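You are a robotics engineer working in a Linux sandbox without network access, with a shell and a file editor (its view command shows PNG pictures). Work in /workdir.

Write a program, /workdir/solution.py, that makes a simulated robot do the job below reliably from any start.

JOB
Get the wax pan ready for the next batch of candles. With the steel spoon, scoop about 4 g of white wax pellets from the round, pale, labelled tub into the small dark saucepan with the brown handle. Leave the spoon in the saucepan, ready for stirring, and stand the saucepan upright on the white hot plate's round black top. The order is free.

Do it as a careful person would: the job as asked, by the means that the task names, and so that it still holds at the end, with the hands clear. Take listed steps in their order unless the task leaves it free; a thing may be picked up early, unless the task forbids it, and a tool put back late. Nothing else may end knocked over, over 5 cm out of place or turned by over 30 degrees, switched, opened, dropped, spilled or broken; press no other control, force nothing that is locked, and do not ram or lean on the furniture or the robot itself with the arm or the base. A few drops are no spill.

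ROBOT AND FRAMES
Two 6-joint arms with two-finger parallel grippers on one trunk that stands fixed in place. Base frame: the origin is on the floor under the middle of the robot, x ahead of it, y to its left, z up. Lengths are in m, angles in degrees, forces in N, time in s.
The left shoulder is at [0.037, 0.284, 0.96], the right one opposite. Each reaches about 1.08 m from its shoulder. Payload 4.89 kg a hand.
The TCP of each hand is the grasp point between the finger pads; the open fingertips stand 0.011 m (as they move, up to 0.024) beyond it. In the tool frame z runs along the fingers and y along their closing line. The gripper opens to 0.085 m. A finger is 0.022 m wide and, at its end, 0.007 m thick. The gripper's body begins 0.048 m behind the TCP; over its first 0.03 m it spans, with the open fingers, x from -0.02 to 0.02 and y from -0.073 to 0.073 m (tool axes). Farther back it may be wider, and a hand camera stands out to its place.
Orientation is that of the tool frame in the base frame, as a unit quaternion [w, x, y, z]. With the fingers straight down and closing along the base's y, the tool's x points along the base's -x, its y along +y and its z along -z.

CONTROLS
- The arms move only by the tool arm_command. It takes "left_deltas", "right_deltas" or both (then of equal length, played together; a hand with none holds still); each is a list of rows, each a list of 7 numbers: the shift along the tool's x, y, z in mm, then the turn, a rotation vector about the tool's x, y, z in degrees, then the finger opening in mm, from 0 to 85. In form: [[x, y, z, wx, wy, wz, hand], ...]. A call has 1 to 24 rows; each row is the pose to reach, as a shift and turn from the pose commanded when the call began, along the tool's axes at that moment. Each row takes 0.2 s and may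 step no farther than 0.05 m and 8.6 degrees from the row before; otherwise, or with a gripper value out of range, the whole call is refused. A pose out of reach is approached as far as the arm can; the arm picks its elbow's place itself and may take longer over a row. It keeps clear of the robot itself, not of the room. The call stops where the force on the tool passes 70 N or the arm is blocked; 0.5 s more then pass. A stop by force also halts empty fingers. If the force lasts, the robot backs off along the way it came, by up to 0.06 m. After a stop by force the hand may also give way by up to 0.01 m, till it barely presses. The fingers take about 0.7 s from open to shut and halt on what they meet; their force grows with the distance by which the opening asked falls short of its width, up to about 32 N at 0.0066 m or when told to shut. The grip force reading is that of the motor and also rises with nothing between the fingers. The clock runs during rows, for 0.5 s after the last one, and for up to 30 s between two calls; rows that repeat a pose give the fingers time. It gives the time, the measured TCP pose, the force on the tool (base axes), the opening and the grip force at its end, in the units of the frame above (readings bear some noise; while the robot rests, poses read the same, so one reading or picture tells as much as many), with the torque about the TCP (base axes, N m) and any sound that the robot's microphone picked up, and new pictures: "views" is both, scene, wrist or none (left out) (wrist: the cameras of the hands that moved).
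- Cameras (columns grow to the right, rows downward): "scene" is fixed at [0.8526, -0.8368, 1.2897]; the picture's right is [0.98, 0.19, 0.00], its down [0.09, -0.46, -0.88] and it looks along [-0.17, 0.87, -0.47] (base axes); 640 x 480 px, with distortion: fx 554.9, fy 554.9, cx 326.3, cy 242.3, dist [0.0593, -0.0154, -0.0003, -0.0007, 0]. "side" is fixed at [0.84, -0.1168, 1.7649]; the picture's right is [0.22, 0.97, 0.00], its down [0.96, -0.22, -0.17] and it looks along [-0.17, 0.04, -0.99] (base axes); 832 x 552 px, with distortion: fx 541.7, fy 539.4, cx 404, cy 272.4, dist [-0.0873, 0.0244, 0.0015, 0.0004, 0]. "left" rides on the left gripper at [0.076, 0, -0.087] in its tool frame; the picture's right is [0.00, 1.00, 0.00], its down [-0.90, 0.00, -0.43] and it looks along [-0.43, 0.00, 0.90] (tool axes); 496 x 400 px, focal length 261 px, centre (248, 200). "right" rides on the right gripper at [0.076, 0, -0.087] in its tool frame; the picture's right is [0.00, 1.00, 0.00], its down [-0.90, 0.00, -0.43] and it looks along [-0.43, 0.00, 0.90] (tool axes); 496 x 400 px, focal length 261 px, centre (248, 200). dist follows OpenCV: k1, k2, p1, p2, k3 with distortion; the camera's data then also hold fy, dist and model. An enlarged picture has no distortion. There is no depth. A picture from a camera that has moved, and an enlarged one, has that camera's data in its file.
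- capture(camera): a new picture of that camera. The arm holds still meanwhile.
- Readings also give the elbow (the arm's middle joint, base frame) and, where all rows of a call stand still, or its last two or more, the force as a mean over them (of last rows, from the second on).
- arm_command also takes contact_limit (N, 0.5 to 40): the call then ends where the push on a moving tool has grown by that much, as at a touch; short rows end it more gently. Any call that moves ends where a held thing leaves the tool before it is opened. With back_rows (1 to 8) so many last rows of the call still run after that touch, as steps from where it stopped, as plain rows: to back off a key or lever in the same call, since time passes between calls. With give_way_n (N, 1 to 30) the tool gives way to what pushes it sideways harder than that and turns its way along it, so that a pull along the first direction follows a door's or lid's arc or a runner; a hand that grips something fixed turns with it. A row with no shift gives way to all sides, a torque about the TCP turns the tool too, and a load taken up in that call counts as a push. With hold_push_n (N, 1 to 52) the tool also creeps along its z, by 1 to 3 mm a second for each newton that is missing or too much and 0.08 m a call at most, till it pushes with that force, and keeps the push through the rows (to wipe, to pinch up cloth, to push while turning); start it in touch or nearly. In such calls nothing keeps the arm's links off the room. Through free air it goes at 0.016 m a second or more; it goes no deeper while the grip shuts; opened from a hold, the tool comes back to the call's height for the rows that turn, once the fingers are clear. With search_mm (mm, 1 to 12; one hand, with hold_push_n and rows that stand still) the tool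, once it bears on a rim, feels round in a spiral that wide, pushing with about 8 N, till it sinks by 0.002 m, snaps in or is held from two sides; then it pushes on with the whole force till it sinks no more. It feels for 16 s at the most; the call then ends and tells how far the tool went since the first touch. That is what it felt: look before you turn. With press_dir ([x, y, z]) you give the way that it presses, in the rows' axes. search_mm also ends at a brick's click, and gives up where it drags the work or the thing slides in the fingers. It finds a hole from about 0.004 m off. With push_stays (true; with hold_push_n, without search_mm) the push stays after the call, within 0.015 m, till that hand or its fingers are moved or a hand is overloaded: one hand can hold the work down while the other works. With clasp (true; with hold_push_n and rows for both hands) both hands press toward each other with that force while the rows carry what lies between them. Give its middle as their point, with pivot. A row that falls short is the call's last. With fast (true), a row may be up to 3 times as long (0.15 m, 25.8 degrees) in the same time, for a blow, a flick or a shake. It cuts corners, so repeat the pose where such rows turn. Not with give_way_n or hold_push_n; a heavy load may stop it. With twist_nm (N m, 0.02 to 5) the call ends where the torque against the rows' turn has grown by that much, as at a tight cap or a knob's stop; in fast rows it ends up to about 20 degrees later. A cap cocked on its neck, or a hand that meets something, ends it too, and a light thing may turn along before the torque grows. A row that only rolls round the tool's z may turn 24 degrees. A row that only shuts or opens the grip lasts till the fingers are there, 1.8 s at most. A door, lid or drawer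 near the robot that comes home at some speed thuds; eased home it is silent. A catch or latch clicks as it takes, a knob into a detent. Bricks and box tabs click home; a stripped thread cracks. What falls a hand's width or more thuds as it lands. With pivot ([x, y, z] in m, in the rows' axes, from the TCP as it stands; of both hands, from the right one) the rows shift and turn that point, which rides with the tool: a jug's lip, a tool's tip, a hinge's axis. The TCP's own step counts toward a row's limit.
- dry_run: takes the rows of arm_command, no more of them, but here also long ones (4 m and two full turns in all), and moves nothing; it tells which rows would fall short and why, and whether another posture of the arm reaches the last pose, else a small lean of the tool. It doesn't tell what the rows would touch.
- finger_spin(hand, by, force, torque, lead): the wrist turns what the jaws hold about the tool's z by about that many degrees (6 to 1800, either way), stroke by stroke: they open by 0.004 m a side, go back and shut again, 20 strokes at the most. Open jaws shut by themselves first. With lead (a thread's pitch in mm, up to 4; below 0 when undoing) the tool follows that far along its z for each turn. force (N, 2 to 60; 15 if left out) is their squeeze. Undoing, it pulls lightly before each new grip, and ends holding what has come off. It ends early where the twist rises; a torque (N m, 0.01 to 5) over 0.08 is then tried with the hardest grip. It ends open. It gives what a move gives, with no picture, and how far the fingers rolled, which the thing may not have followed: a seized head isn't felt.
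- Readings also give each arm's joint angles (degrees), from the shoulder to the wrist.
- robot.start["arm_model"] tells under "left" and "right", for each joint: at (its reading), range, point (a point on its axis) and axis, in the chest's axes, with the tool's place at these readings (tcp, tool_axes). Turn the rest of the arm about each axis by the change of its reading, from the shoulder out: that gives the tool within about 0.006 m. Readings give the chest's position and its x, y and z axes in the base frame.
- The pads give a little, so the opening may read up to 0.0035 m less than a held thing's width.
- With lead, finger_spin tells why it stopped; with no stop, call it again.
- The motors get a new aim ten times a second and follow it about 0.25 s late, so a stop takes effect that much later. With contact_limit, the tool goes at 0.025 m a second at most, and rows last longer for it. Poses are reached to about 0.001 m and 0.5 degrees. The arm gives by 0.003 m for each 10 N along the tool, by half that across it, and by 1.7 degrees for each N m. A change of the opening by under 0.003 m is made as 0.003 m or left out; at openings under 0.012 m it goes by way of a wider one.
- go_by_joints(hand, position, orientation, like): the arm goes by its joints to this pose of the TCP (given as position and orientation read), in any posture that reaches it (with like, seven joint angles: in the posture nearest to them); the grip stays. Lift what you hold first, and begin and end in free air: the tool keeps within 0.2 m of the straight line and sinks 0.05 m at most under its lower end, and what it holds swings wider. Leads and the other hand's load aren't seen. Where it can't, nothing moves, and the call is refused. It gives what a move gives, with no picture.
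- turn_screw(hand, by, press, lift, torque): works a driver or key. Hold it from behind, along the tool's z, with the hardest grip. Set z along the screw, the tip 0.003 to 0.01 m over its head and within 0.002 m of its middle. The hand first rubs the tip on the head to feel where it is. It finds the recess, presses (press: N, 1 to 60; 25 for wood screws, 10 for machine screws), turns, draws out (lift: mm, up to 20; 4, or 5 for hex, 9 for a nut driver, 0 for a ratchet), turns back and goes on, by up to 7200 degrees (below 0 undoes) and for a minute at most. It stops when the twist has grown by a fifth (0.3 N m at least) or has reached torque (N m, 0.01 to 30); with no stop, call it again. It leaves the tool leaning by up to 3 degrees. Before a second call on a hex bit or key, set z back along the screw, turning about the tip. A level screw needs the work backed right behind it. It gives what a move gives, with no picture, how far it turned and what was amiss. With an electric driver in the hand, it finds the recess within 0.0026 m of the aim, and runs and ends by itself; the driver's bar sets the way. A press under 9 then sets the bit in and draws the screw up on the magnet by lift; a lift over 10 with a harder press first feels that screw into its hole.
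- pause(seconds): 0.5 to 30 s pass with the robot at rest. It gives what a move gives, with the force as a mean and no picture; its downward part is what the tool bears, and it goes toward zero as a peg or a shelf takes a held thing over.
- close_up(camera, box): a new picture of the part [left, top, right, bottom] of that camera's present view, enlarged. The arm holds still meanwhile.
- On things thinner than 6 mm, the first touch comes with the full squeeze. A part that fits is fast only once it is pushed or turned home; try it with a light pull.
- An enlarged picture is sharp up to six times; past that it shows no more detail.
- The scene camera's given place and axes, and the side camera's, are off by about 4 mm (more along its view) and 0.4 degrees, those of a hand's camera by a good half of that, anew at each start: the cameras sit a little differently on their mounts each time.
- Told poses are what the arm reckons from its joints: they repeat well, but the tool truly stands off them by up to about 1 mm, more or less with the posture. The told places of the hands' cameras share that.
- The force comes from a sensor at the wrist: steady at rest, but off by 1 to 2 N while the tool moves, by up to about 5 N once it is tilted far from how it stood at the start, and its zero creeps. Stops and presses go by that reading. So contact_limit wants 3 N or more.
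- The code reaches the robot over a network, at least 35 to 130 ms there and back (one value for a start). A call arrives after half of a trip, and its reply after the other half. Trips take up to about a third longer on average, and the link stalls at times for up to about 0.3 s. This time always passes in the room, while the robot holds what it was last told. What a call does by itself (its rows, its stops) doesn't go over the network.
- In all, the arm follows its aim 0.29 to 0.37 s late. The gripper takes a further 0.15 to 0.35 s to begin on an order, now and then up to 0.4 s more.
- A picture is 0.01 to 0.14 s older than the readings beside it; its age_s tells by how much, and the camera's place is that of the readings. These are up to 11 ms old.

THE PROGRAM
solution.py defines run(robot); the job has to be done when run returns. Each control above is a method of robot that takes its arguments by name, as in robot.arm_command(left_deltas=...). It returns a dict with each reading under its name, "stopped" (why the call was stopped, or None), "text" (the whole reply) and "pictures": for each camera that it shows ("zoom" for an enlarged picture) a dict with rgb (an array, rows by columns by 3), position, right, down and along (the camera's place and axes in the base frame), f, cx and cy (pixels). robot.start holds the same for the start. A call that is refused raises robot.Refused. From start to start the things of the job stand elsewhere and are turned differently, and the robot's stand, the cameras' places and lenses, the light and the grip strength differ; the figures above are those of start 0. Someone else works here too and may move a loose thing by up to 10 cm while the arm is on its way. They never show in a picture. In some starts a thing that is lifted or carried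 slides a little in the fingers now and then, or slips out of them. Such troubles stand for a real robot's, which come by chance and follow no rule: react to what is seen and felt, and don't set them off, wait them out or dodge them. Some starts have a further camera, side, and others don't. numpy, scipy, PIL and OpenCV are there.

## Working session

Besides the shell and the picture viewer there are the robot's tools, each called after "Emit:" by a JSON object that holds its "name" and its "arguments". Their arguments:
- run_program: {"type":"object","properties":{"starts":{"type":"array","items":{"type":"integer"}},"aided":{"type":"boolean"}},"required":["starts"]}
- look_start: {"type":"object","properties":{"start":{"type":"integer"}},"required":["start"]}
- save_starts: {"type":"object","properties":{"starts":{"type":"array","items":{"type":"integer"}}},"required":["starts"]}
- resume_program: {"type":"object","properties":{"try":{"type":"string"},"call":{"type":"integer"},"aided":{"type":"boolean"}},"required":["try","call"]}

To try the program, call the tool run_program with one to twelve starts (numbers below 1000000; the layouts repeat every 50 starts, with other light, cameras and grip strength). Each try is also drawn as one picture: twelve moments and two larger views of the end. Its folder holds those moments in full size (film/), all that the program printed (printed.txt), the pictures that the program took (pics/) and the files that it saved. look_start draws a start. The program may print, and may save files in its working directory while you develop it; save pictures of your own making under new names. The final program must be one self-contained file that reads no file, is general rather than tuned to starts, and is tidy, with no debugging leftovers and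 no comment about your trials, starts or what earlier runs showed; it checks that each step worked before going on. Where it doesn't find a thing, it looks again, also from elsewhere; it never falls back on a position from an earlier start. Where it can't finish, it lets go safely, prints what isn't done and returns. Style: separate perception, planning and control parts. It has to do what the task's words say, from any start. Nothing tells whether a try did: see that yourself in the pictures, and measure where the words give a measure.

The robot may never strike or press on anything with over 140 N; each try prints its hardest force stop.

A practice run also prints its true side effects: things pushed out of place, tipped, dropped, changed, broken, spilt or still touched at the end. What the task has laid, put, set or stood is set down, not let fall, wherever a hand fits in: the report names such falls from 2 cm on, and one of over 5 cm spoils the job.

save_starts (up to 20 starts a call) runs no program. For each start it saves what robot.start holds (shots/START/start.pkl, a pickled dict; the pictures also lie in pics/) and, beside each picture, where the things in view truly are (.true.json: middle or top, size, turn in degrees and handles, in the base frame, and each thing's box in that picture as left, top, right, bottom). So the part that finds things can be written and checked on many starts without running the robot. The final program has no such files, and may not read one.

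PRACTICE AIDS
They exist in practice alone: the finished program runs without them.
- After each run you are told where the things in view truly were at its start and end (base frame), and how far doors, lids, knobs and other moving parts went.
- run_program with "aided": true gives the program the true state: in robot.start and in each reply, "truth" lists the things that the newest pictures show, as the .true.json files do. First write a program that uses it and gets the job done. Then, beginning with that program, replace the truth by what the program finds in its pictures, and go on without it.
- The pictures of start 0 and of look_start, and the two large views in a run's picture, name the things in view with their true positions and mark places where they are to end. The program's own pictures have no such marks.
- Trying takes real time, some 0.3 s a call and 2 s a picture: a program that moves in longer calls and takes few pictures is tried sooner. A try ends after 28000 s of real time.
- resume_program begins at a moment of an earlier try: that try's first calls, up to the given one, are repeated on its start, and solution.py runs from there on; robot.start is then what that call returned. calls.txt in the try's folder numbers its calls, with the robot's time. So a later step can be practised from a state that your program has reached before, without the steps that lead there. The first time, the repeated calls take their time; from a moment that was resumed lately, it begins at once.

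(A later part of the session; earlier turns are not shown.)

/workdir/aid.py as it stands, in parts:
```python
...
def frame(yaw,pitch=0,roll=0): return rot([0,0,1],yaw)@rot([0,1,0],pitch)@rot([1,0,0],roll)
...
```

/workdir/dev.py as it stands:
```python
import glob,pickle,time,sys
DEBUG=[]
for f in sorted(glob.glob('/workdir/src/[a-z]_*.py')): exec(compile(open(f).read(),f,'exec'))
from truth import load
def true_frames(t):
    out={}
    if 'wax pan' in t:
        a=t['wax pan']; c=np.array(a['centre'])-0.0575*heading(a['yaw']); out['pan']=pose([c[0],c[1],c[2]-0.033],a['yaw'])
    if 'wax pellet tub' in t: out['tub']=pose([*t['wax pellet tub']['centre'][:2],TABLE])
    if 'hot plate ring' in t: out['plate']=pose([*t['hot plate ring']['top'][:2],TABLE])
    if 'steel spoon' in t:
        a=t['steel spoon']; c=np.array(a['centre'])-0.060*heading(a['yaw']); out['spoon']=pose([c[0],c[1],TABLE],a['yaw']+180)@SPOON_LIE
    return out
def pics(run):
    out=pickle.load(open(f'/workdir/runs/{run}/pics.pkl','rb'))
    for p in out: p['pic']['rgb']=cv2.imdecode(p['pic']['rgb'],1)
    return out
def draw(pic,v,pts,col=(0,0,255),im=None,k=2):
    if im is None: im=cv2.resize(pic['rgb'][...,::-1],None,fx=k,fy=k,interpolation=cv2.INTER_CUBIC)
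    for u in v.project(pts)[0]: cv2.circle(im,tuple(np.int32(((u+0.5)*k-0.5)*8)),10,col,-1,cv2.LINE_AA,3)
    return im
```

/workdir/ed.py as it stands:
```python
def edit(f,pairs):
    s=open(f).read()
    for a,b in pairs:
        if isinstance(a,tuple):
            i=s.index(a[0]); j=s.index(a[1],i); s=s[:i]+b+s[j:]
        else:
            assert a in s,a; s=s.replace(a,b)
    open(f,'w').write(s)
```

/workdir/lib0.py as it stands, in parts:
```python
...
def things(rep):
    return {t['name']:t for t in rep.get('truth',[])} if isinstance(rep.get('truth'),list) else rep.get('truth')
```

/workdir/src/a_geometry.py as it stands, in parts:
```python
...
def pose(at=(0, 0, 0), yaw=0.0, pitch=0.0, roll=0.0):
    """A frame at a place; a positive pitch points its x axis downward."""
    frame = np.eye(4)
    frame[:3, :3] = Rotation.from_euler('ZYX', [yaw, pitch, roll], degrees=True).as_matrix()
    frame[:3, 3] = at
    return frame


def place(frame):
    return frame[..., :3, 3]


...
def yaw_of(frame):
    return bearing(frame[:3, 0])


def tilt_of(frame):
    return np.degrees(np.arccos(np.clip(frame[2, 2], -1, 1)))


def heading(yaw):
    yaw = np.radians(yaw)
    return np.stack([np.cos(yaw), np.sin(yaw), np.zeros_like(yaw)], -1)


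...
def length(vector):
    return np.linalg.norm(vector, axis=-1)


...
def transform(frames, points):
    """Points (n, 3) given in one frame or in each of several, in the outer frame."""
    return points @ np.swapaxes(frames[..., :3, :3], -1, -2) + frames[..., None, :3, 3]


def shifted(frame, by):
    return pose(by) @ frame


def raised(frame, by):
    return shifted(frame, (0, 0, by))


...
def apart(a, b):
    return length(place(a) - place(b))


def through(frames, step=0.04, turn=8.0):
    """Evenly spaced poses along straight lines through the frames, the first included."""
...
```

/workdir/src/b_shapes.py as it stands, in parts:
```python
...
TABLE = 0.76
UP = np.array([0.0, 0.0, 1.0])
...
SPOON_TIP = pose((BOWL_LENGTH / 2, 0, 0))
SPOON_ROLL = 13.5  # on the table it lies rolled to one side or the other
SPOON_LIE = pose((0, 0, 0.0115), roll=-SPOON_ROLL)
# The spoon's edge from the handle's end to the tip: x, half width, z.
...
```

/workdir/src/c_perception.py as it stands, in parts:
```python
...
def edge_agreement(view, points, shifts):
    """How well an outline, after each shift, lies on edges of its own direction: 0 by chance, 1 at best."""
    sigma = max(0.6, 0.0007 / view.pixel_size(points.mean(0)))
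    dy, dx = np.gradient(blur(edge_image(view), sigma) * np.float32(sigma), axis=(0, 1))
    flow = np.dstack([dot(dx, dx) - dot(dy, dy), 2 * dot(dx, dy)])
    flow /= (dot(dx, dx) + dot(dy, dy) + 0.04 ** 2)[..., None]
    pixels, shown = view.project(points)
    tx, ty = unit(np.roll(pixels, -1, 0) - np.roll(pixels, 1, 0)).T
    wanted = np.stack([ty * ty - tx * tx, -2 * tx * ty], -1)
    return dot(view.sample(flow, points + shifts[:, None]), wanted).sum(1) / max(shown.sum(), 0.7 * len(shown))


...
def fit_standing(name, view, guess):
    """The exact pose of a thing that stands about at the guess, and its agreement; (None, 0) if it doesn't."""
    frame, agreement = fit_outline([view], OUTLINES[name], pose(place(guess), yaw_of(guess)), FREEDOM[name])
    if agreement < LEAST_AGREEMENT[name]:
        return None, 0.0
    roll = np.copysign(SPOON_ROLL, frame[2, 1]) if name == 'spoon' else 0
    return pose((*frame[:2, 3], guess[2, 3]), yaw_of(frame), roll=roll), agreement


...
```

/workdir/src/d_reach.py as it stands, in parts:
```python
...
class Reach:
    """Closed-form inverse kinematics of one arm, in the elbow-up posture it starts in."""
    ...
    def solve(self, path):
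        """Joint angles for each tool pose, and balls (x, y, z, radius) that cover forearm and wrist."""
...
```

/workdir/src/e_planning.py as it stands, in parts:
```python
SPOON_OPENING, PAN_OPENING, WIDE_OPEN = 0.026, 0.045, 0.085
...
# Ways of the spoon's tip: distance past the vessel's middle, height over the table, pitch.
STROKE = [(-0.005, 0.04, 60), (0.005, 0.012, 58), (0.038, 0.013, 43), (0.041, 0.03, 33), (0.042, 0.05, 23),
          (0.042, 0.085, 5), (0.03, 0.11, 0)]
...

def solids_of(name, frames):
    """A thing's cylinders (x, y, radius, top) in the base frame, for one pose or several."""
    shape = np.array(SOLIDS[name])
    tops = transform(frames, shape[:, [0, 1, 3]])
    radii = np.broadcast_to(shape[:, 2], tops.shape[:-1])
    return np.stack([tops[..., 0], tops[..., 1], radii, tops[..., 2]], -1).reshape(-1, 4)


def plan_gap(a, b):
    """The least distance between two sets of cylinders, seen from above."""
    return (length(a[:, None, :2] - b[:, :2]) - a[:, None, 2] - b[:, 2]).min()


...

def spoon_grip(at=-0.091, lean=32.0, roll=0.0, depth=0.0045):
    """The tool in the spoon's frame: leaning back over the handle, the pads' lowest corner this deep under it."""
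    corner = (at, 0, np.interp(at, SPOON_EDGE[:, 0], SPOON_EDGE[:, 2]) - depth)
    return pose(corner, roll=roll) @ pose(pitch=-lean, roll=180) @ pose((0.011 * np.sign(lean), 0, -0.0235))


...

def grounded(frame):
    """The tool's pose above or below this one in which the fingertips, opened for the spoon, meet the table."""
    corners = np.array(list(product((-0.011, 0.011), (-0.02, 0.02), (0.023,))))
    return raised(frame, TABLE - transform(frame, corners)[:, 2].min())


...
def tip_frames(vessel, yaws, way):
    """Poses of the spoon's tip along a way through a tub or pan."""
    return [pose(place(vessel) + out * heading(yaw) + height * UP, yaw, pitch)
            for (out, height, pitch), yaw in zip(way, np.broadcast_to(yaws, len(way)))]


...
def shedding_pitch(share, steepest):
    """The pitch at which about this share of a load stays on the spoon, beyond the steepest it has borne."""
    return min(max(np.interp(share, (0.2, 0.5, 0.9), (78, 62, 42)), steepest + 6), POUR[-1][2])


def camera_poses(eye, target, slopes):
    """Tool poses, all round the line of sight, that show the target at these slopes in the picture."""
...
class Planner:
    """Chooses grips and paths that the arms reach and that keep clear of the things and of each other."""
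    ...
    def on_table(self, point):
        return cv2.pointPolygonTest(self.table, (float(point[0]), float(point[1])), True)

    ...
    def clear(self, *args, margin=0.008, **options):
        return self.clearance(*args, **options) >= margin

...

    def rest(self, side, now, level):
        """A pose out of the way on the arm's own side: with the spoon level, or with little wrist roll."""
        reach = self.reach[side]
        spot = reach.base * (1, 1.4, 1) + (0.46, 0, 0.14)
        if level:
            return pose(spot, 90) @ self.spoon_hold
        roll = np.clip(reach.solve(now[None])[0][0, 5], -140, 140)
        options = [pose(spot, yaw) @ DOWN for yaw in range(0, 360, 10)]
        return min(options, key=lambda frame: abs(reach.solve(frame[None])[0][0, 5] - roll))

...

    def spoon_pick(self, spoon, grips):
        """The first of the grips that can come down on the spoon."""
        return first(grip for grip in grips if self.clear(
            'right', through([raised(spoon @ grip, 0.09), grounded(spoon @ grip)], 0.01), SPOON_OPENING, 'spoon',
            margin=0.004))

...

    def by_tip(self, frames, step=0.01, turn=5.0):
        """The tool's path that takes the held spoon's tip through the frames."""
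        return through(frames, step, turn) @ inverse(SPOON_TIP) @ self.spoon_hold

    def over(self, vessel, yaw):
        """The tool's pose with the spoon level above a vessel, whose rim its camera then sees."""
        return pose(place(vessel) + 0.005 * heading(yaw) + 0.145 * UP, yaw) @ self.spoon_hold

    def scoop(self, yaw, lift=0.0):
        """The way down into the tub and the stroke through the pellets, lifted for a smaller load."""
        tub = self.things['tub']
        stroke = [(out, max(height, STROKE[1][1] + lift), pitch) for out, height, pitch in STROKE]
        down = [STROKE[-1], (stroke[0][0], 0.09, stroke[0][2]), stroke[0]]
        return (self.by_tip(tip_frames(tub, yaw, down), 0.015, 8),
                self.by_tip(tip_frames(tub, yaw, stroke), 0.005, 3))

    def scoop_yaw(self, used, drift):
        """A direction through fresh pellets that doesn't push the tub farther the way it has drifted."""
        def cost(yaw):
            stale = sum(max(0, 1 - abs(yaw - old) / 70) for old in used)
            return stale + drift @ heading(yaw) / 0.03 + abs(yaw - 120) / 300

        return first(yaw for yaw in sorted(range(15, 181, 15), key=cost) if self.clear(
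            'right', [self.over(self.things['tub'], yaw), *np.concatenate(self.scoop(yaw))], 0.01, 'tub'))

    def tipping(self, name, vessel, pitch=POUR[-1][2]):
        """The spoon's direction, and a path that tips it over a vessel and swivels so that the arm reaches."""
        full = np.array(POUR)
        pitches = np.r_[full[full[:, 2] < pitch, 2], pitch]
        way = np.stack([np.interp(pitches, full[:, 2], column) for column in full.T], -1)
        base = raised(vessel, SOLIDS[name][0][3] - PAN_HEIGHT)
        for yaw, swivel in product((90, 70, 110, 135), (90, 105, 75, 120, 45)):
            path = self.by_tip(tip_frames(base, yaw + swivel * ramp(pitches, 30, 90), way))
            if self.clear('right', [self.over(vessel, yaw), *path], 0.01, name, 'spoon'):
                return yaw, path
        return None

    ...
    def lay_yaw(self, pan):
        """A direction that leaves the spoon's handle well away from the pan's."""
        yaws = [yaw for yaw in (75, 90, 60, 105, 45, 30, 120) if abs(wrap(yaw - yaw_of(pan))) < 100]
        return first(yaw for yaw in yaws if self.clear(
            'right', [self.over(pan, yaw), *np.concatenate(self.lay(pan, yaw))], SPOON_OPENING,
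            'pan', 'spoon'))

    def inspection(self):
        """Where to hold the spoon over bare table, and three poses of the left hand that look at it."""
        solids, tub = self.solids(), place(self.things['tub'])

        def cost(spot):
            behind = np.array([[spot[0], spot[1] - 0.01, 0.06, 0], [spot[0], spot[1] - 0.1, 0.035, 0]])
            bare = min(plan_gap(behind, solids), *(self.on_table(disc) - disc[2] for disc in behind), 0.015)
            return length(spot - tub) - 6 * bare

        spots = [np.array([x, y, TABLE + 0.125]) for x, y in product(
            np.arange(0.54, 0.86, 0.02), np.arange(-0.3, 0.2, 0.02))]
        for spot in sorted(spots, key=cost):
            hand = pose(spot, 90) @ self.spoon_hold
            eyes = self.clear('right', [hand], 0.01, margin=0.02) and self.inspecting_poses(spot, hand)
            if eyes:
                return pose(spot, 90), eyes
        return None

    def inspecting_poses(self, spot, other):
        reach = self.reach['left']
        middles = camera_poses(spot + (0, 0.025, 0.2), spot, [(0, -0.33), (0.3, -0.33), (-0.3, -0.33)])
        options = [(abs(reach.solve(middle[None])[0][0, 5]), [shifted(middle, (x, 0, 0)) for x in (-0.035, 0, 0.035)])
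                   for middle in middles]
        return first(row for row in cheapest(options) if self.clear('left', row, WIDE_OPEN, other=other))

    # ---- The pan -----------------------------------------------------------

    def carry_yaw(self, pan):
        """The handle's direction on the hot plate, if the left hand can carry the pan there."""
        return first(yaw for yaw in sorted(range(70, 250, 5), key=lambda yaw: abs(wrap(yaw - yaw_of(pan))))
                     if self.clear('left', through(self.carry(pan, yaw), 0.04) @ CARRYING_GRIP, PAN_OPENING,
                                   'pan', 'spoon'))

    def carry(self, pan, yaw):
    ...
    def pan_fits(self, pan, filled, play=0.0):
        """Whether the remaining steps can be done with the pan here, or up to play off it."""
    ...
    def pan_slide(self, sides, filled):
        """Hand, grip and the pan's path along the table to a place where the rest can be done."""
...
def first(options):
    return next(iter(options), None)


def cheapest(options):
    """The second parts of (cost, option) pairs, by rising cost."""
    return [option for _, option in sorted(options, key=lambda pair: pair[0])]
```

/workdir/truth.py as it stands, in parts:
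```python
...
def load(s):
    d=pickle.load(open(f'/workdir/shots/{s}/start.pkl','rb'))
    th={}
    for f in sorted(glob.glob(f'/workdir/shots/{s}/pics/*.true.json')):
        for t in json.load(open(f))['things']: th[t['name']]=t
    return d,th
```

```bash
cd /workdir && cp -r src tmp/src_v1 && python - <<'E'
from ed import edit
edit('src/b_shapes.py',[("SPOON_ROLL = 13.5  # on the table it lies rolled to one side or the other\nSPOON_LIE = pose((0, 0, 0.0115), roll=-SPOON_ROLL)","SPOON_LIE = pose((0, 0, 0.0115))\nSPOON_ROLL = 13.5  # face up it lies rolled to one side or the other, face down it lies level")])
edit('src/c_perception.py',[("roll = np.copysign(SPOON_ROLL, frame[2, 1]) if name == 'spoon' else 0","roll = SPOON_ROLL * np.clip(round(roll_of(frame) / SPOON_ROLL), -1, 1)"),("0.7 * len(shown)","0.55 * len(shown)")])
edit('src/a_geometry.py',[("def tilt_of",'''def roll_of(frame):
    return np.degrees(np.arctan2(frame[2, 1], frame[2, 2]))


def tilt_of''')])
edit('src/e_planning.py',[(("STROKE = [","def solids_of"),'''CARRYING_PITCH = 27
STROKE = [(-0.005, 0.04, 60), (0.005, 0.012, 58), (0.038, 0.013, 43), (0.041, 0.03, 33),
          (0.042, 0.05, CARRYING_PITCH), (0.03, 0.11, CARRYING_PITCH)]
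POUR = [(0.015, 0.1, CARRYING_PITCH), (0.012, 0.064, 35), (0, 0.056, 60), (-0.008, 0.054, 90), (-0.02, 0.056, 115)]
LAY = [(0.02, 0.11, CARRYING_PITCH), (0.03, 0.07, 38), (0.033, 0.012, 38), (0.033, 0.007, 33)]


'''),
(("def spoon_grip(","def grounded"),'''# Off the table the spoon can only be pinched by the edges of its neck, where it may twist. For the work,
# the left hand tilts it up that way and the right one takes the handle's flat faces from behind.
NECK_GRIPS = [pose((at, 0, 0.003), roll=roll) @ pose(pitch=-lean, roll=180) @ pose((0, 0, -0.016))
              for roll, lean, at in product((0, 7, -7, 13, -13), (0, 15, -15, 30, -30), (-0.045, -0.06))]
FIRM_GRIP = pose((-0.096, 0, -0.003), pitch=80.5) @ pose((0, 0, -0.0235), yaw=90)


'''),
(("    def rest(self","        roll = np.clip"),'''    def rest(self, side, now):
        """A pose out of the way on the arm's own side, with the wrist rolled as it is now."""
        reach = self.reach[side]
        spot = reach.base * (1, 1.4, 1) + (0.46, 0, 0.14)
'''),
(("    def spoon_pick","    def by_tip"),'''    def spoon_pick(self, side, spoon, grips=NECK_GRIPS):
        """The first of the grips with which a hand can come down on the spoon."""
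        return first(grip for grip in grips if self.clear(
            side, through([raised(spoon @ grip, 0.09), grounded(spoon @ grip)], 0.02), SPOON_OPENING, 'spoon',
            margin=0.005))

    def offering(self, spoon):
        """The left hand's grip on the lying spoon, and the tilted pose in which the right one can take it."""
        for grip, pitch, turn in product(NECK_GRIPS[:6:2], (35, 50), (0, -20, 20)):
            offered = pose(place(spoon) + 0.015 * UP, yaw_of(spoon) + turn, pitch)
            taking = [offered @ FIRM_GRIP @ pose((0, 0, -back)) for back in (0, 0.08)]
            taking += [raised(frame, 0.1) for frame in taking]
            giving = [offered @ grip @ pose((0, 0, -back)) for back in (0, 0.06)]
            if (self.spoon_pick('left', spoon, [grip]) is not None
                    and self.clear('left', giving, SPOON_OPENING, 'spoon')
                    and self.clear('right', taking, SPOON_OPENING, 'spoon')):
                return grip, offered
        return None

    def parking(self, spoon, grip):
        """The spoon's way, low where nothing is in it, to bare table from which the left hand can offer it."""
        others = self.solids('spoon')
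        room = min(0.015, plan_gap(solids_of('spoon', spoon), others) - 0.002)
        errors = [pose((0, off, 0), roll=roll) for off, roll in product((-0.01, 0.01), (-SPOON_ROLL, SPOON_ROLL))]
        options = []
        for x, y, yaw in product(np.arange(0.56, self.things['plate'][0, 3] - 0.07, 0.02),
                                 np.arange(-0.3, 0.3, 0.03), (40, 65, 90, 115)):
            spot = pose((x, y, spoon[2, 3]), yaw, roll=roll_of(spoon))
            shape = solids_of('spoon', spot)
            inside = min(map(self.on_table, shape))
            if inside > 0.035 and plan_gap(shape, others) > 0.025:
                low = plan_gap(solids_of('spoon', through([spoon, spot], 0.02)), others) > room
                cost = apart(spot, spoon) / 2 + abs(yaw - 80) / 600 - 3 * min(inside, 0.1)
                options += [(cost + 2 * height, (spot, height)) for height in ((0.012, 0.09) if low else (0.09,))]
        for spot, height in cheapest(options):
            way = [spoon, raised(spoon, height), raised(spot, height), spot]
            if (self.clear('right', through(way[1:], 0.02) @ grip, SPOON_OPENING, 'spoon', margin=0.005)
                    and all(self.offering(pose(place(spot), yaw_of(spot)) @ error) for error in errors)):
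                return way
        return None

'''),
(("    def over(self","    def scoop("),'''    def over(self, vessel, yaw):
        """The tool's pose with the spoon above a vessel, whose rim its camera then sees."""
        return self.by_tip(tip_frames(vessel, yaw, [(0.015, 0.135, CARRYING_PITCH)]))[0]

'''),
("product((90, 70, 110, 135), (90, 105, 75, 120, 45))","product((90, 110, 70, 50), (0, 30, 60, 90))"),
("stale + drift @ heading(yaw) / 0.03 + abs(yaw - 120) / 300","stale + drift @ heading(yaw) / 0.03 + abs(yaw - 110) / 300"),("range(15, 181, 15)","range(0, 151, 15)"),
(("    def inspection(self","    # ---- The pan"),'''    def inspection(self):
        """Where to hold the spoon over bare table, and three poses of the left hand that look into its bowl."""
        solids, tub = self.solids(), place(self.things['tub'])

        def cost(spot):
            behind = np.array([[spot[0], spot[1] - 0.06, 0.055, 0], [spot[0], spot[1] - 0.13, 0.03, 0]])
            bare = min(plan_gap(behind, solids), *(self.on_table(disc) - disc[2] for disc in behind), 0.015)
            return length(spot - tub) - 6 * bare

        spots = [np.array([x, y, TABLE + 0.12]) for x, y in product(
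            np.arange(0.54, 0.86, 0.02), np.arange(-0.3, 0.2, 0.02))]
        for spot in sorted(spots, key=cost):
            spoon = pose(spot, 90, CARRYING_PITCH)
            hand = spoon @ self.spoon_hold
            eyes = self.clear('right', [hand], 0.01, margin=0.012) and self.inspecting_poses(spot, hand)
            if eyes:
                return spoon, eyes
        return None

    def inspecting_poses(self, spot, other):
        reach = self.reach['left']
        middles = camera_poses(spot + (0, 0.085, 0.18), spot, [(0, -0.33), (0.3, -0.33), (-0.3, -0.33)])
        options = [(abs(reach.solve(middle[None])[0][0, 5]), [shifted(middle, (x, 0, 0)) for x in (-0.035, 0, 0.035)])
                   for middle in middles]
        return first(row for row in cheapest(options) if self.clear('left', row, WIDE_OPEN, other=other))

'''),
("np.interp(share, (0.2, 0.5, 0.9), (78, 62, 42)), steepest + 6)","np.interp(share, (0.3, 0.6, 0.9), (80, 68, 46)), steepest + 8)")])
E
cat > t_plan.py <<'E'
from dev import *
def fake_table(t):
    h=t['hot plate ring']; F=pose(h['top'],h['yaw']+90)
    return cv2.convexHull(np.float32(transform(F,np.array([(-.365,-.385,0),(-.365,.8,0),(.2,.8,0),(.2,-.385,0)]))[:,:2]))
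if __name__=='__main__':
  for s in eval(sys.argv[1]):
    d,t=load(s); T=true_frames(t); T['spoon']=T['spoon']@pose(roll=-13.5); P=Planner(d,T); P.table=fake_table(t); t0=time.time(); o=[s]; xy=lambda f:'%.2f,%.2f'%tuple(place(f)[:2])
    if P.pan_fits(T['pan'],False,0.012): o.append('stay')
    else:
        sl=P.pan_slide(('left','right'),False)
        if sl is None: print(s,'NO SLIDE'); continue
        o.append(xy(sl[2][-1])); T['pan']=sl[2][-1]
    if P.offering(T['spoon']): o.append('direct')
    else:
        g=P.spoon_pick('right',T['spoon'])
        if g is None: o.append('NOGRIP')
        else:
            w=P.parking(T['spoon'],g); o+=['g%d'%[k for k,x in enumerate(NECK_GRIPS) if x is g][0],w and 'park %s/%d/%s'%(xy(w[-1]),yaw_of(w[-1])+.5,'lo' if w[1][2,3]<.8 else 'HI')]
    del T['spoon']
    ys=[y for y in range(0,181,15) if P.clear('right',[P.over(T['tub'],y),*np.concatenate(P.scoop(y))],0.01,'tub')]
    i=P.inspection()
    o+=[ys and '%d-%d/%d'%(ys[0],ys[-1],len(ys)),P.tipping('pan',T['pan'])[0],[(P.tipping('tub',T['tub'],p) or [None])[0] for p in (70,115)],P.lay_yaw(T['pan']),P.carry_yaw(T['pan']),i and xy(i[0]),round(time.time()-t0,1)]
    print(*o)
E
python -c "
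from dev import *
print(Reach(load(0)[0],'right').limits.tolist(),Reach(load(0)[0],'right').hand)"; timeout 500 python t_plan.py "range(0,12)"
```

```text
[[-170.0, 170.0], [-95.0, 112.0], [2.0, 164.0], [-66.0, 273.0], [10.0, 170.0], [-175.0, 175.0]] 0.24205989
0 stay g0 park 0.84,0.15/65/HI 0-105/8 90 [90, 90] 75 95 0.84,-0.16 1.9
1 stay g0 park 0.74,-0.00/90/lo 0-105/8 90 [90, 90] 75 110 0.64,-0.16 0.3
2 0.68,0.00 g0 park 0.68,-0.12/65/HI 0-105/8 90 [90, 90] 75 110 0.84,-0.24 1.1
3 stay g0 park 0.74,-0.09/90/lo 30-135/8 90 [90, 90] 90 90 0.74,-0.22 0.7
4 0.62,0.20 g0 park 0.76,-0.03/90/lo 45-135/7 90 [90, 90] 60 110 0.72,-0.14 1.4
5 0.70,0.12 g0 park 0.80,-0.06/115/lo 0-120/9 90 [90, 90] 45 110 0.70,-0.10 1.7
6 0.64,0.18 direct 0-135/10 90 [90, 90] 75 110 0.76,-0.06 1.8
7 0.70,0.14 g0 park 0.80,-0.06/115/lo 0-120/9 90 [90, 90] 45 110 0.70,-0.10 6.4
8 stay g0 park 0.68,0.27/90/HI 0-120/9 90 [90, 90] 30 95 0.84,-0.06 1.4
9 stay g0 park 0.74,-0.15/115/lo 0-135/10 90 [90, 90] 105 95 0.64,-0.16 2.1
10 stay g0 park 0.80,0.21/90/HI 0-105/8 90 [90, 90] 45 115 0.66,-0.08 0.4
11 stay g0 park 0.80,0.18/90/HI 0-120/9 90 [90, 90] 45 90 0.78,-0.20 1.8
```

```bash
cd /workdir && ls && wc -l src/* && cat src/a_geometry.py src/b_shapes.py
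```

```text
aid.py
brief.py
build.sh
cal.py
dbg.py
dev.py
devrun.py
ed.py
geo.py
kin.py
lib0.py
m.py
mock.py
mont.py
p1.py
p2.py
p3.py
pics
runs
shots
smoke.py
solution.py
src
start0
summ.py
t.py
t_find.py
t_heap.py
t_job.py
t_plan.py
t_surv.py
tmp
truth.py
  106 src/a_geometry.py
   67 src/b_shapes.py
  330 src/c_perception.py
   70 src/d_reach.py
  355 src/e_planning.py
   81 src/f_control.py
  347 src/g_job.py
 1356 total
"""Scoop about 4 g of wax pellets into the saucepan, leave the spoon in it and stand it on the hot plate.

Parts: geometry, shapes, perception, planning, control and the job itself.
Poses are 4 x 4 matrices in the base frame; lengths are in metres, angles in degrees.
"""
from itertools import product

import cv2
import numpy as np
from scipy import ndimage
from scipy.spatial.transform import Rotation


# =============================================================================
# Geometry
# =============================================================================

def pose(at=(0, 0, 0), yaw=0.0, pitch=0.0, roll=0.0):
    """A frame at a place; a positive pitch points its x axis downward."""
    frame = np.eye(4)
    frame[:3, :3] = Rotation.from_euler('ZYX', [yaw, pitch, roll], degrees=True).as_matrix()
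    frame[:3, 3] = at
    return frame


def place(frame):
    return frame[..., :3, 3]


def bearing(vector):
    return np.degrees(np.arctan2(vector[1], vector[0]))


def yaw_of(frame):
    return bearing(frame[:3, 0])


def roll_of(frame):
    return np.degrees(np.arctan2(frame[2, 1], frame[2, 2]))


def tilt_of(frame):
    return np.degrees(np.arccos(np.clip(frame[2, 2], -1, 1)))


def heading(yaw):
    yaw = np.radians(yaw)
    return np.stack([np.cos(yaw), np.sin(yaw), np.zeros_like(yaw)], -1)


def wrap(angle):
    return (angle + 180) % 360 - 180


def length(vector):
    return np.linalg.norm(vector, axis=-1)


def unit(vector):
    return vector / np.maximum(length(vector), 1e-12)[..., None]


def dot(a, b):
    return np.sum(a * b, -1)


def inverse(frame):
    return np.linalg.inv(frame)


def transform(frames, points):
    """Points (n, 3) given in one frame or in each of several, in the outer frame."""
    return points @ np.swapaxes(frames[..., :3, :3], -1, -2) + frames[..., None, :3, 3]


def shifted(frame, by):
    return pose(by) @ frame


def raised(frame, by):
    return shifted(frame, (0, 0, by))


def turn_between(a, b):
    """Rotation vector (degrees) from a to b, in a's axes."""
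    return Rotation.from_matrix(a[:3, :3].T @ b[:3, :3]).as_rotvec(degrees=True)


def apart(a, b):
    return length(place(a) - place(b))


def through(frames, step=0.04, turn=8.0):
    """Evenly spaced poses along straight lines through the frames, the first included."""
    path = [frames[0][None]]
    for a, b in zip(frames, frames[1:]):
        spin = turn_between(a, b)
        count = max(1, int(np.ceil(max(apart(a, b) / step, length(spin) / turn))))
        share = np.linspace(0, 1, count + 1)[1:, None]
        leg = np.tile(np.eye(4), (count, 1, 1))
        leg[:, :3, :3] = a[:3, :3] @ Rotation.from_rotvec(share * spin, degrees=True).as_matrix()
        leg[:, :3, 3] = place(a) + share * (place(b) - place(a))
        path.append(leg)
    return np.concatenate(path)


# =============================================================================
# Shapes of the things and of the hand
# =============================================================================
# Tub, pan and hot plate have their frames at the middle of their undersides; the pan's x runs
# along its handle. The spoon's frame lies in the middle of the bowl's rim, x toward the tip.

TABLE = 0.76
UP = np.array([0.0, 0.0, 1.0])
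DOWN = pose(pitch=180)

TUB_RADIUS, TUB_HEIGHT, BED_HEIGHT = 0.056, 0.075, 0.029
PAN_RADIUS, PAN_HEIGHT, MELT_HEIGHT = 0.049, 0.055, 0.037
PLATE_RADIUS, PLATE_HEIGHT = 0.055, 0.066

BOWL_LENGTH, BOWL_WIDTH, BOWL_DEPTH = 0.051, 0.041, 0.009
SPOON_TIP = pose((BOWL_LENGTH / 2, 0, 0))
SPOON_LIE = pose((0, 0, 0.0115))
SPOON_ROLL = 13.5  # face up it lies rolled to one side or the other, face down it lies level
# The spoon's edge from the handle's end to the tip: x, half width, z.
SPOON_EDGE = np.array([
    (-146, 2, -10.5), (-137, 4, -9.5), (-100, 6, -3), (-60, 7.1, 2.2), (-41, 5.4, 3.5), (-30, 6.5, 1.3),
    (-24.9, 7.9, 0), (-23, 10.6, 0), (-20.4, 13.5, 0), (-17.1, 16, 0), (-13.5, 17.9, 0), (-9.8, 19.2, 0),
    (-5.9, 20.1, 0), (0, 20.4, 0), (6, 19.7, 0), (9.9, 18.7, 0), (13.5, 17.1, 0), (17, 15, 0), (20, 12.4, 0),
    (22.4, 9.1, 0), (24.2, 5.5, 0), (25.2, 1, 0)]) / 1000

CAMERA = pose((0.076, 0, -0.087))
CAMERA_AXES = np.array([[0, 1, 0], [-0.9026, 0, -0.4305], [-0.4305, 0, 0.9026]])
FINGER_LINE = 0.07  # below this slope a hand camera sees its own fingers


def handle_point(radius):
    """The middle of the pan's handle at this distance from the pan's axis."""
    return np.array([radius, 0, 0.0455 + 0.11 * (radius - 0.068)])


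def circle(radius, height, count=90):
    return radius * heading(np.linspace(0, 360, count, endpoint=False)) + height * UP


def spoon_outline(start=-0.144):
    """Closed outline of the spoon from this x on, counter-clockwise seen from above."""
    run = np.r_[0, np.cumsum(length(np.diff(SPOON_EDGE, axis=0)))]
    steps = np.arange(0, run[-1], 0.002)
    side = np.stack([np.interp(steps, run, column) for column in SPOON_EDGE.T], -1)
    side = side[side[:, 0] >= start]
    return np.concatenate([side * (1, -1, 1), side[::-1]])


OUTLINES = {
    'tub': circle(TUB_RADIUS, TUB_HEIGHT),
    'pan': circle(PAN_RADIUS, PAN_HEIGHT),
    'plate': circle(PLATE_RADIUS, PLATE_HEIGHT - 0.002),
    'spoon': spoon_outline(),
}


def hand_balls(opening):
    """Balls (x, y, z, radius) that cover the hand and its camera, in the tool frame."""
    half = opening / 2
    side = [(0, half + 0.003, 0.008, 0.011), (0, half + 0.006, -0.012, 0.013), (0, half + 0.016, -0.03, 0.016),
            (0, 0.038 + half / 2, -0.048, 0.015), (0, 0.053 + half / 8, -0.07, 0.017), (0, 0.036, -0.088, 0.02),
            (-0.053, 0.013, -0.097, 0.024)]
    middle = [(0, 0, -0.075, 0.03), (0, 0, -0.11, 0.04), (0, 0, -0.15, 0.042), (0, 0, -0.195, 0.045),
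              (0.082, 0, -0.1, 0.03), (0.055, 0, -0.125, 0.018)]
    return np.concatenate([side, np.multiply(side, (1, -1, 1, 1)), middle])
```

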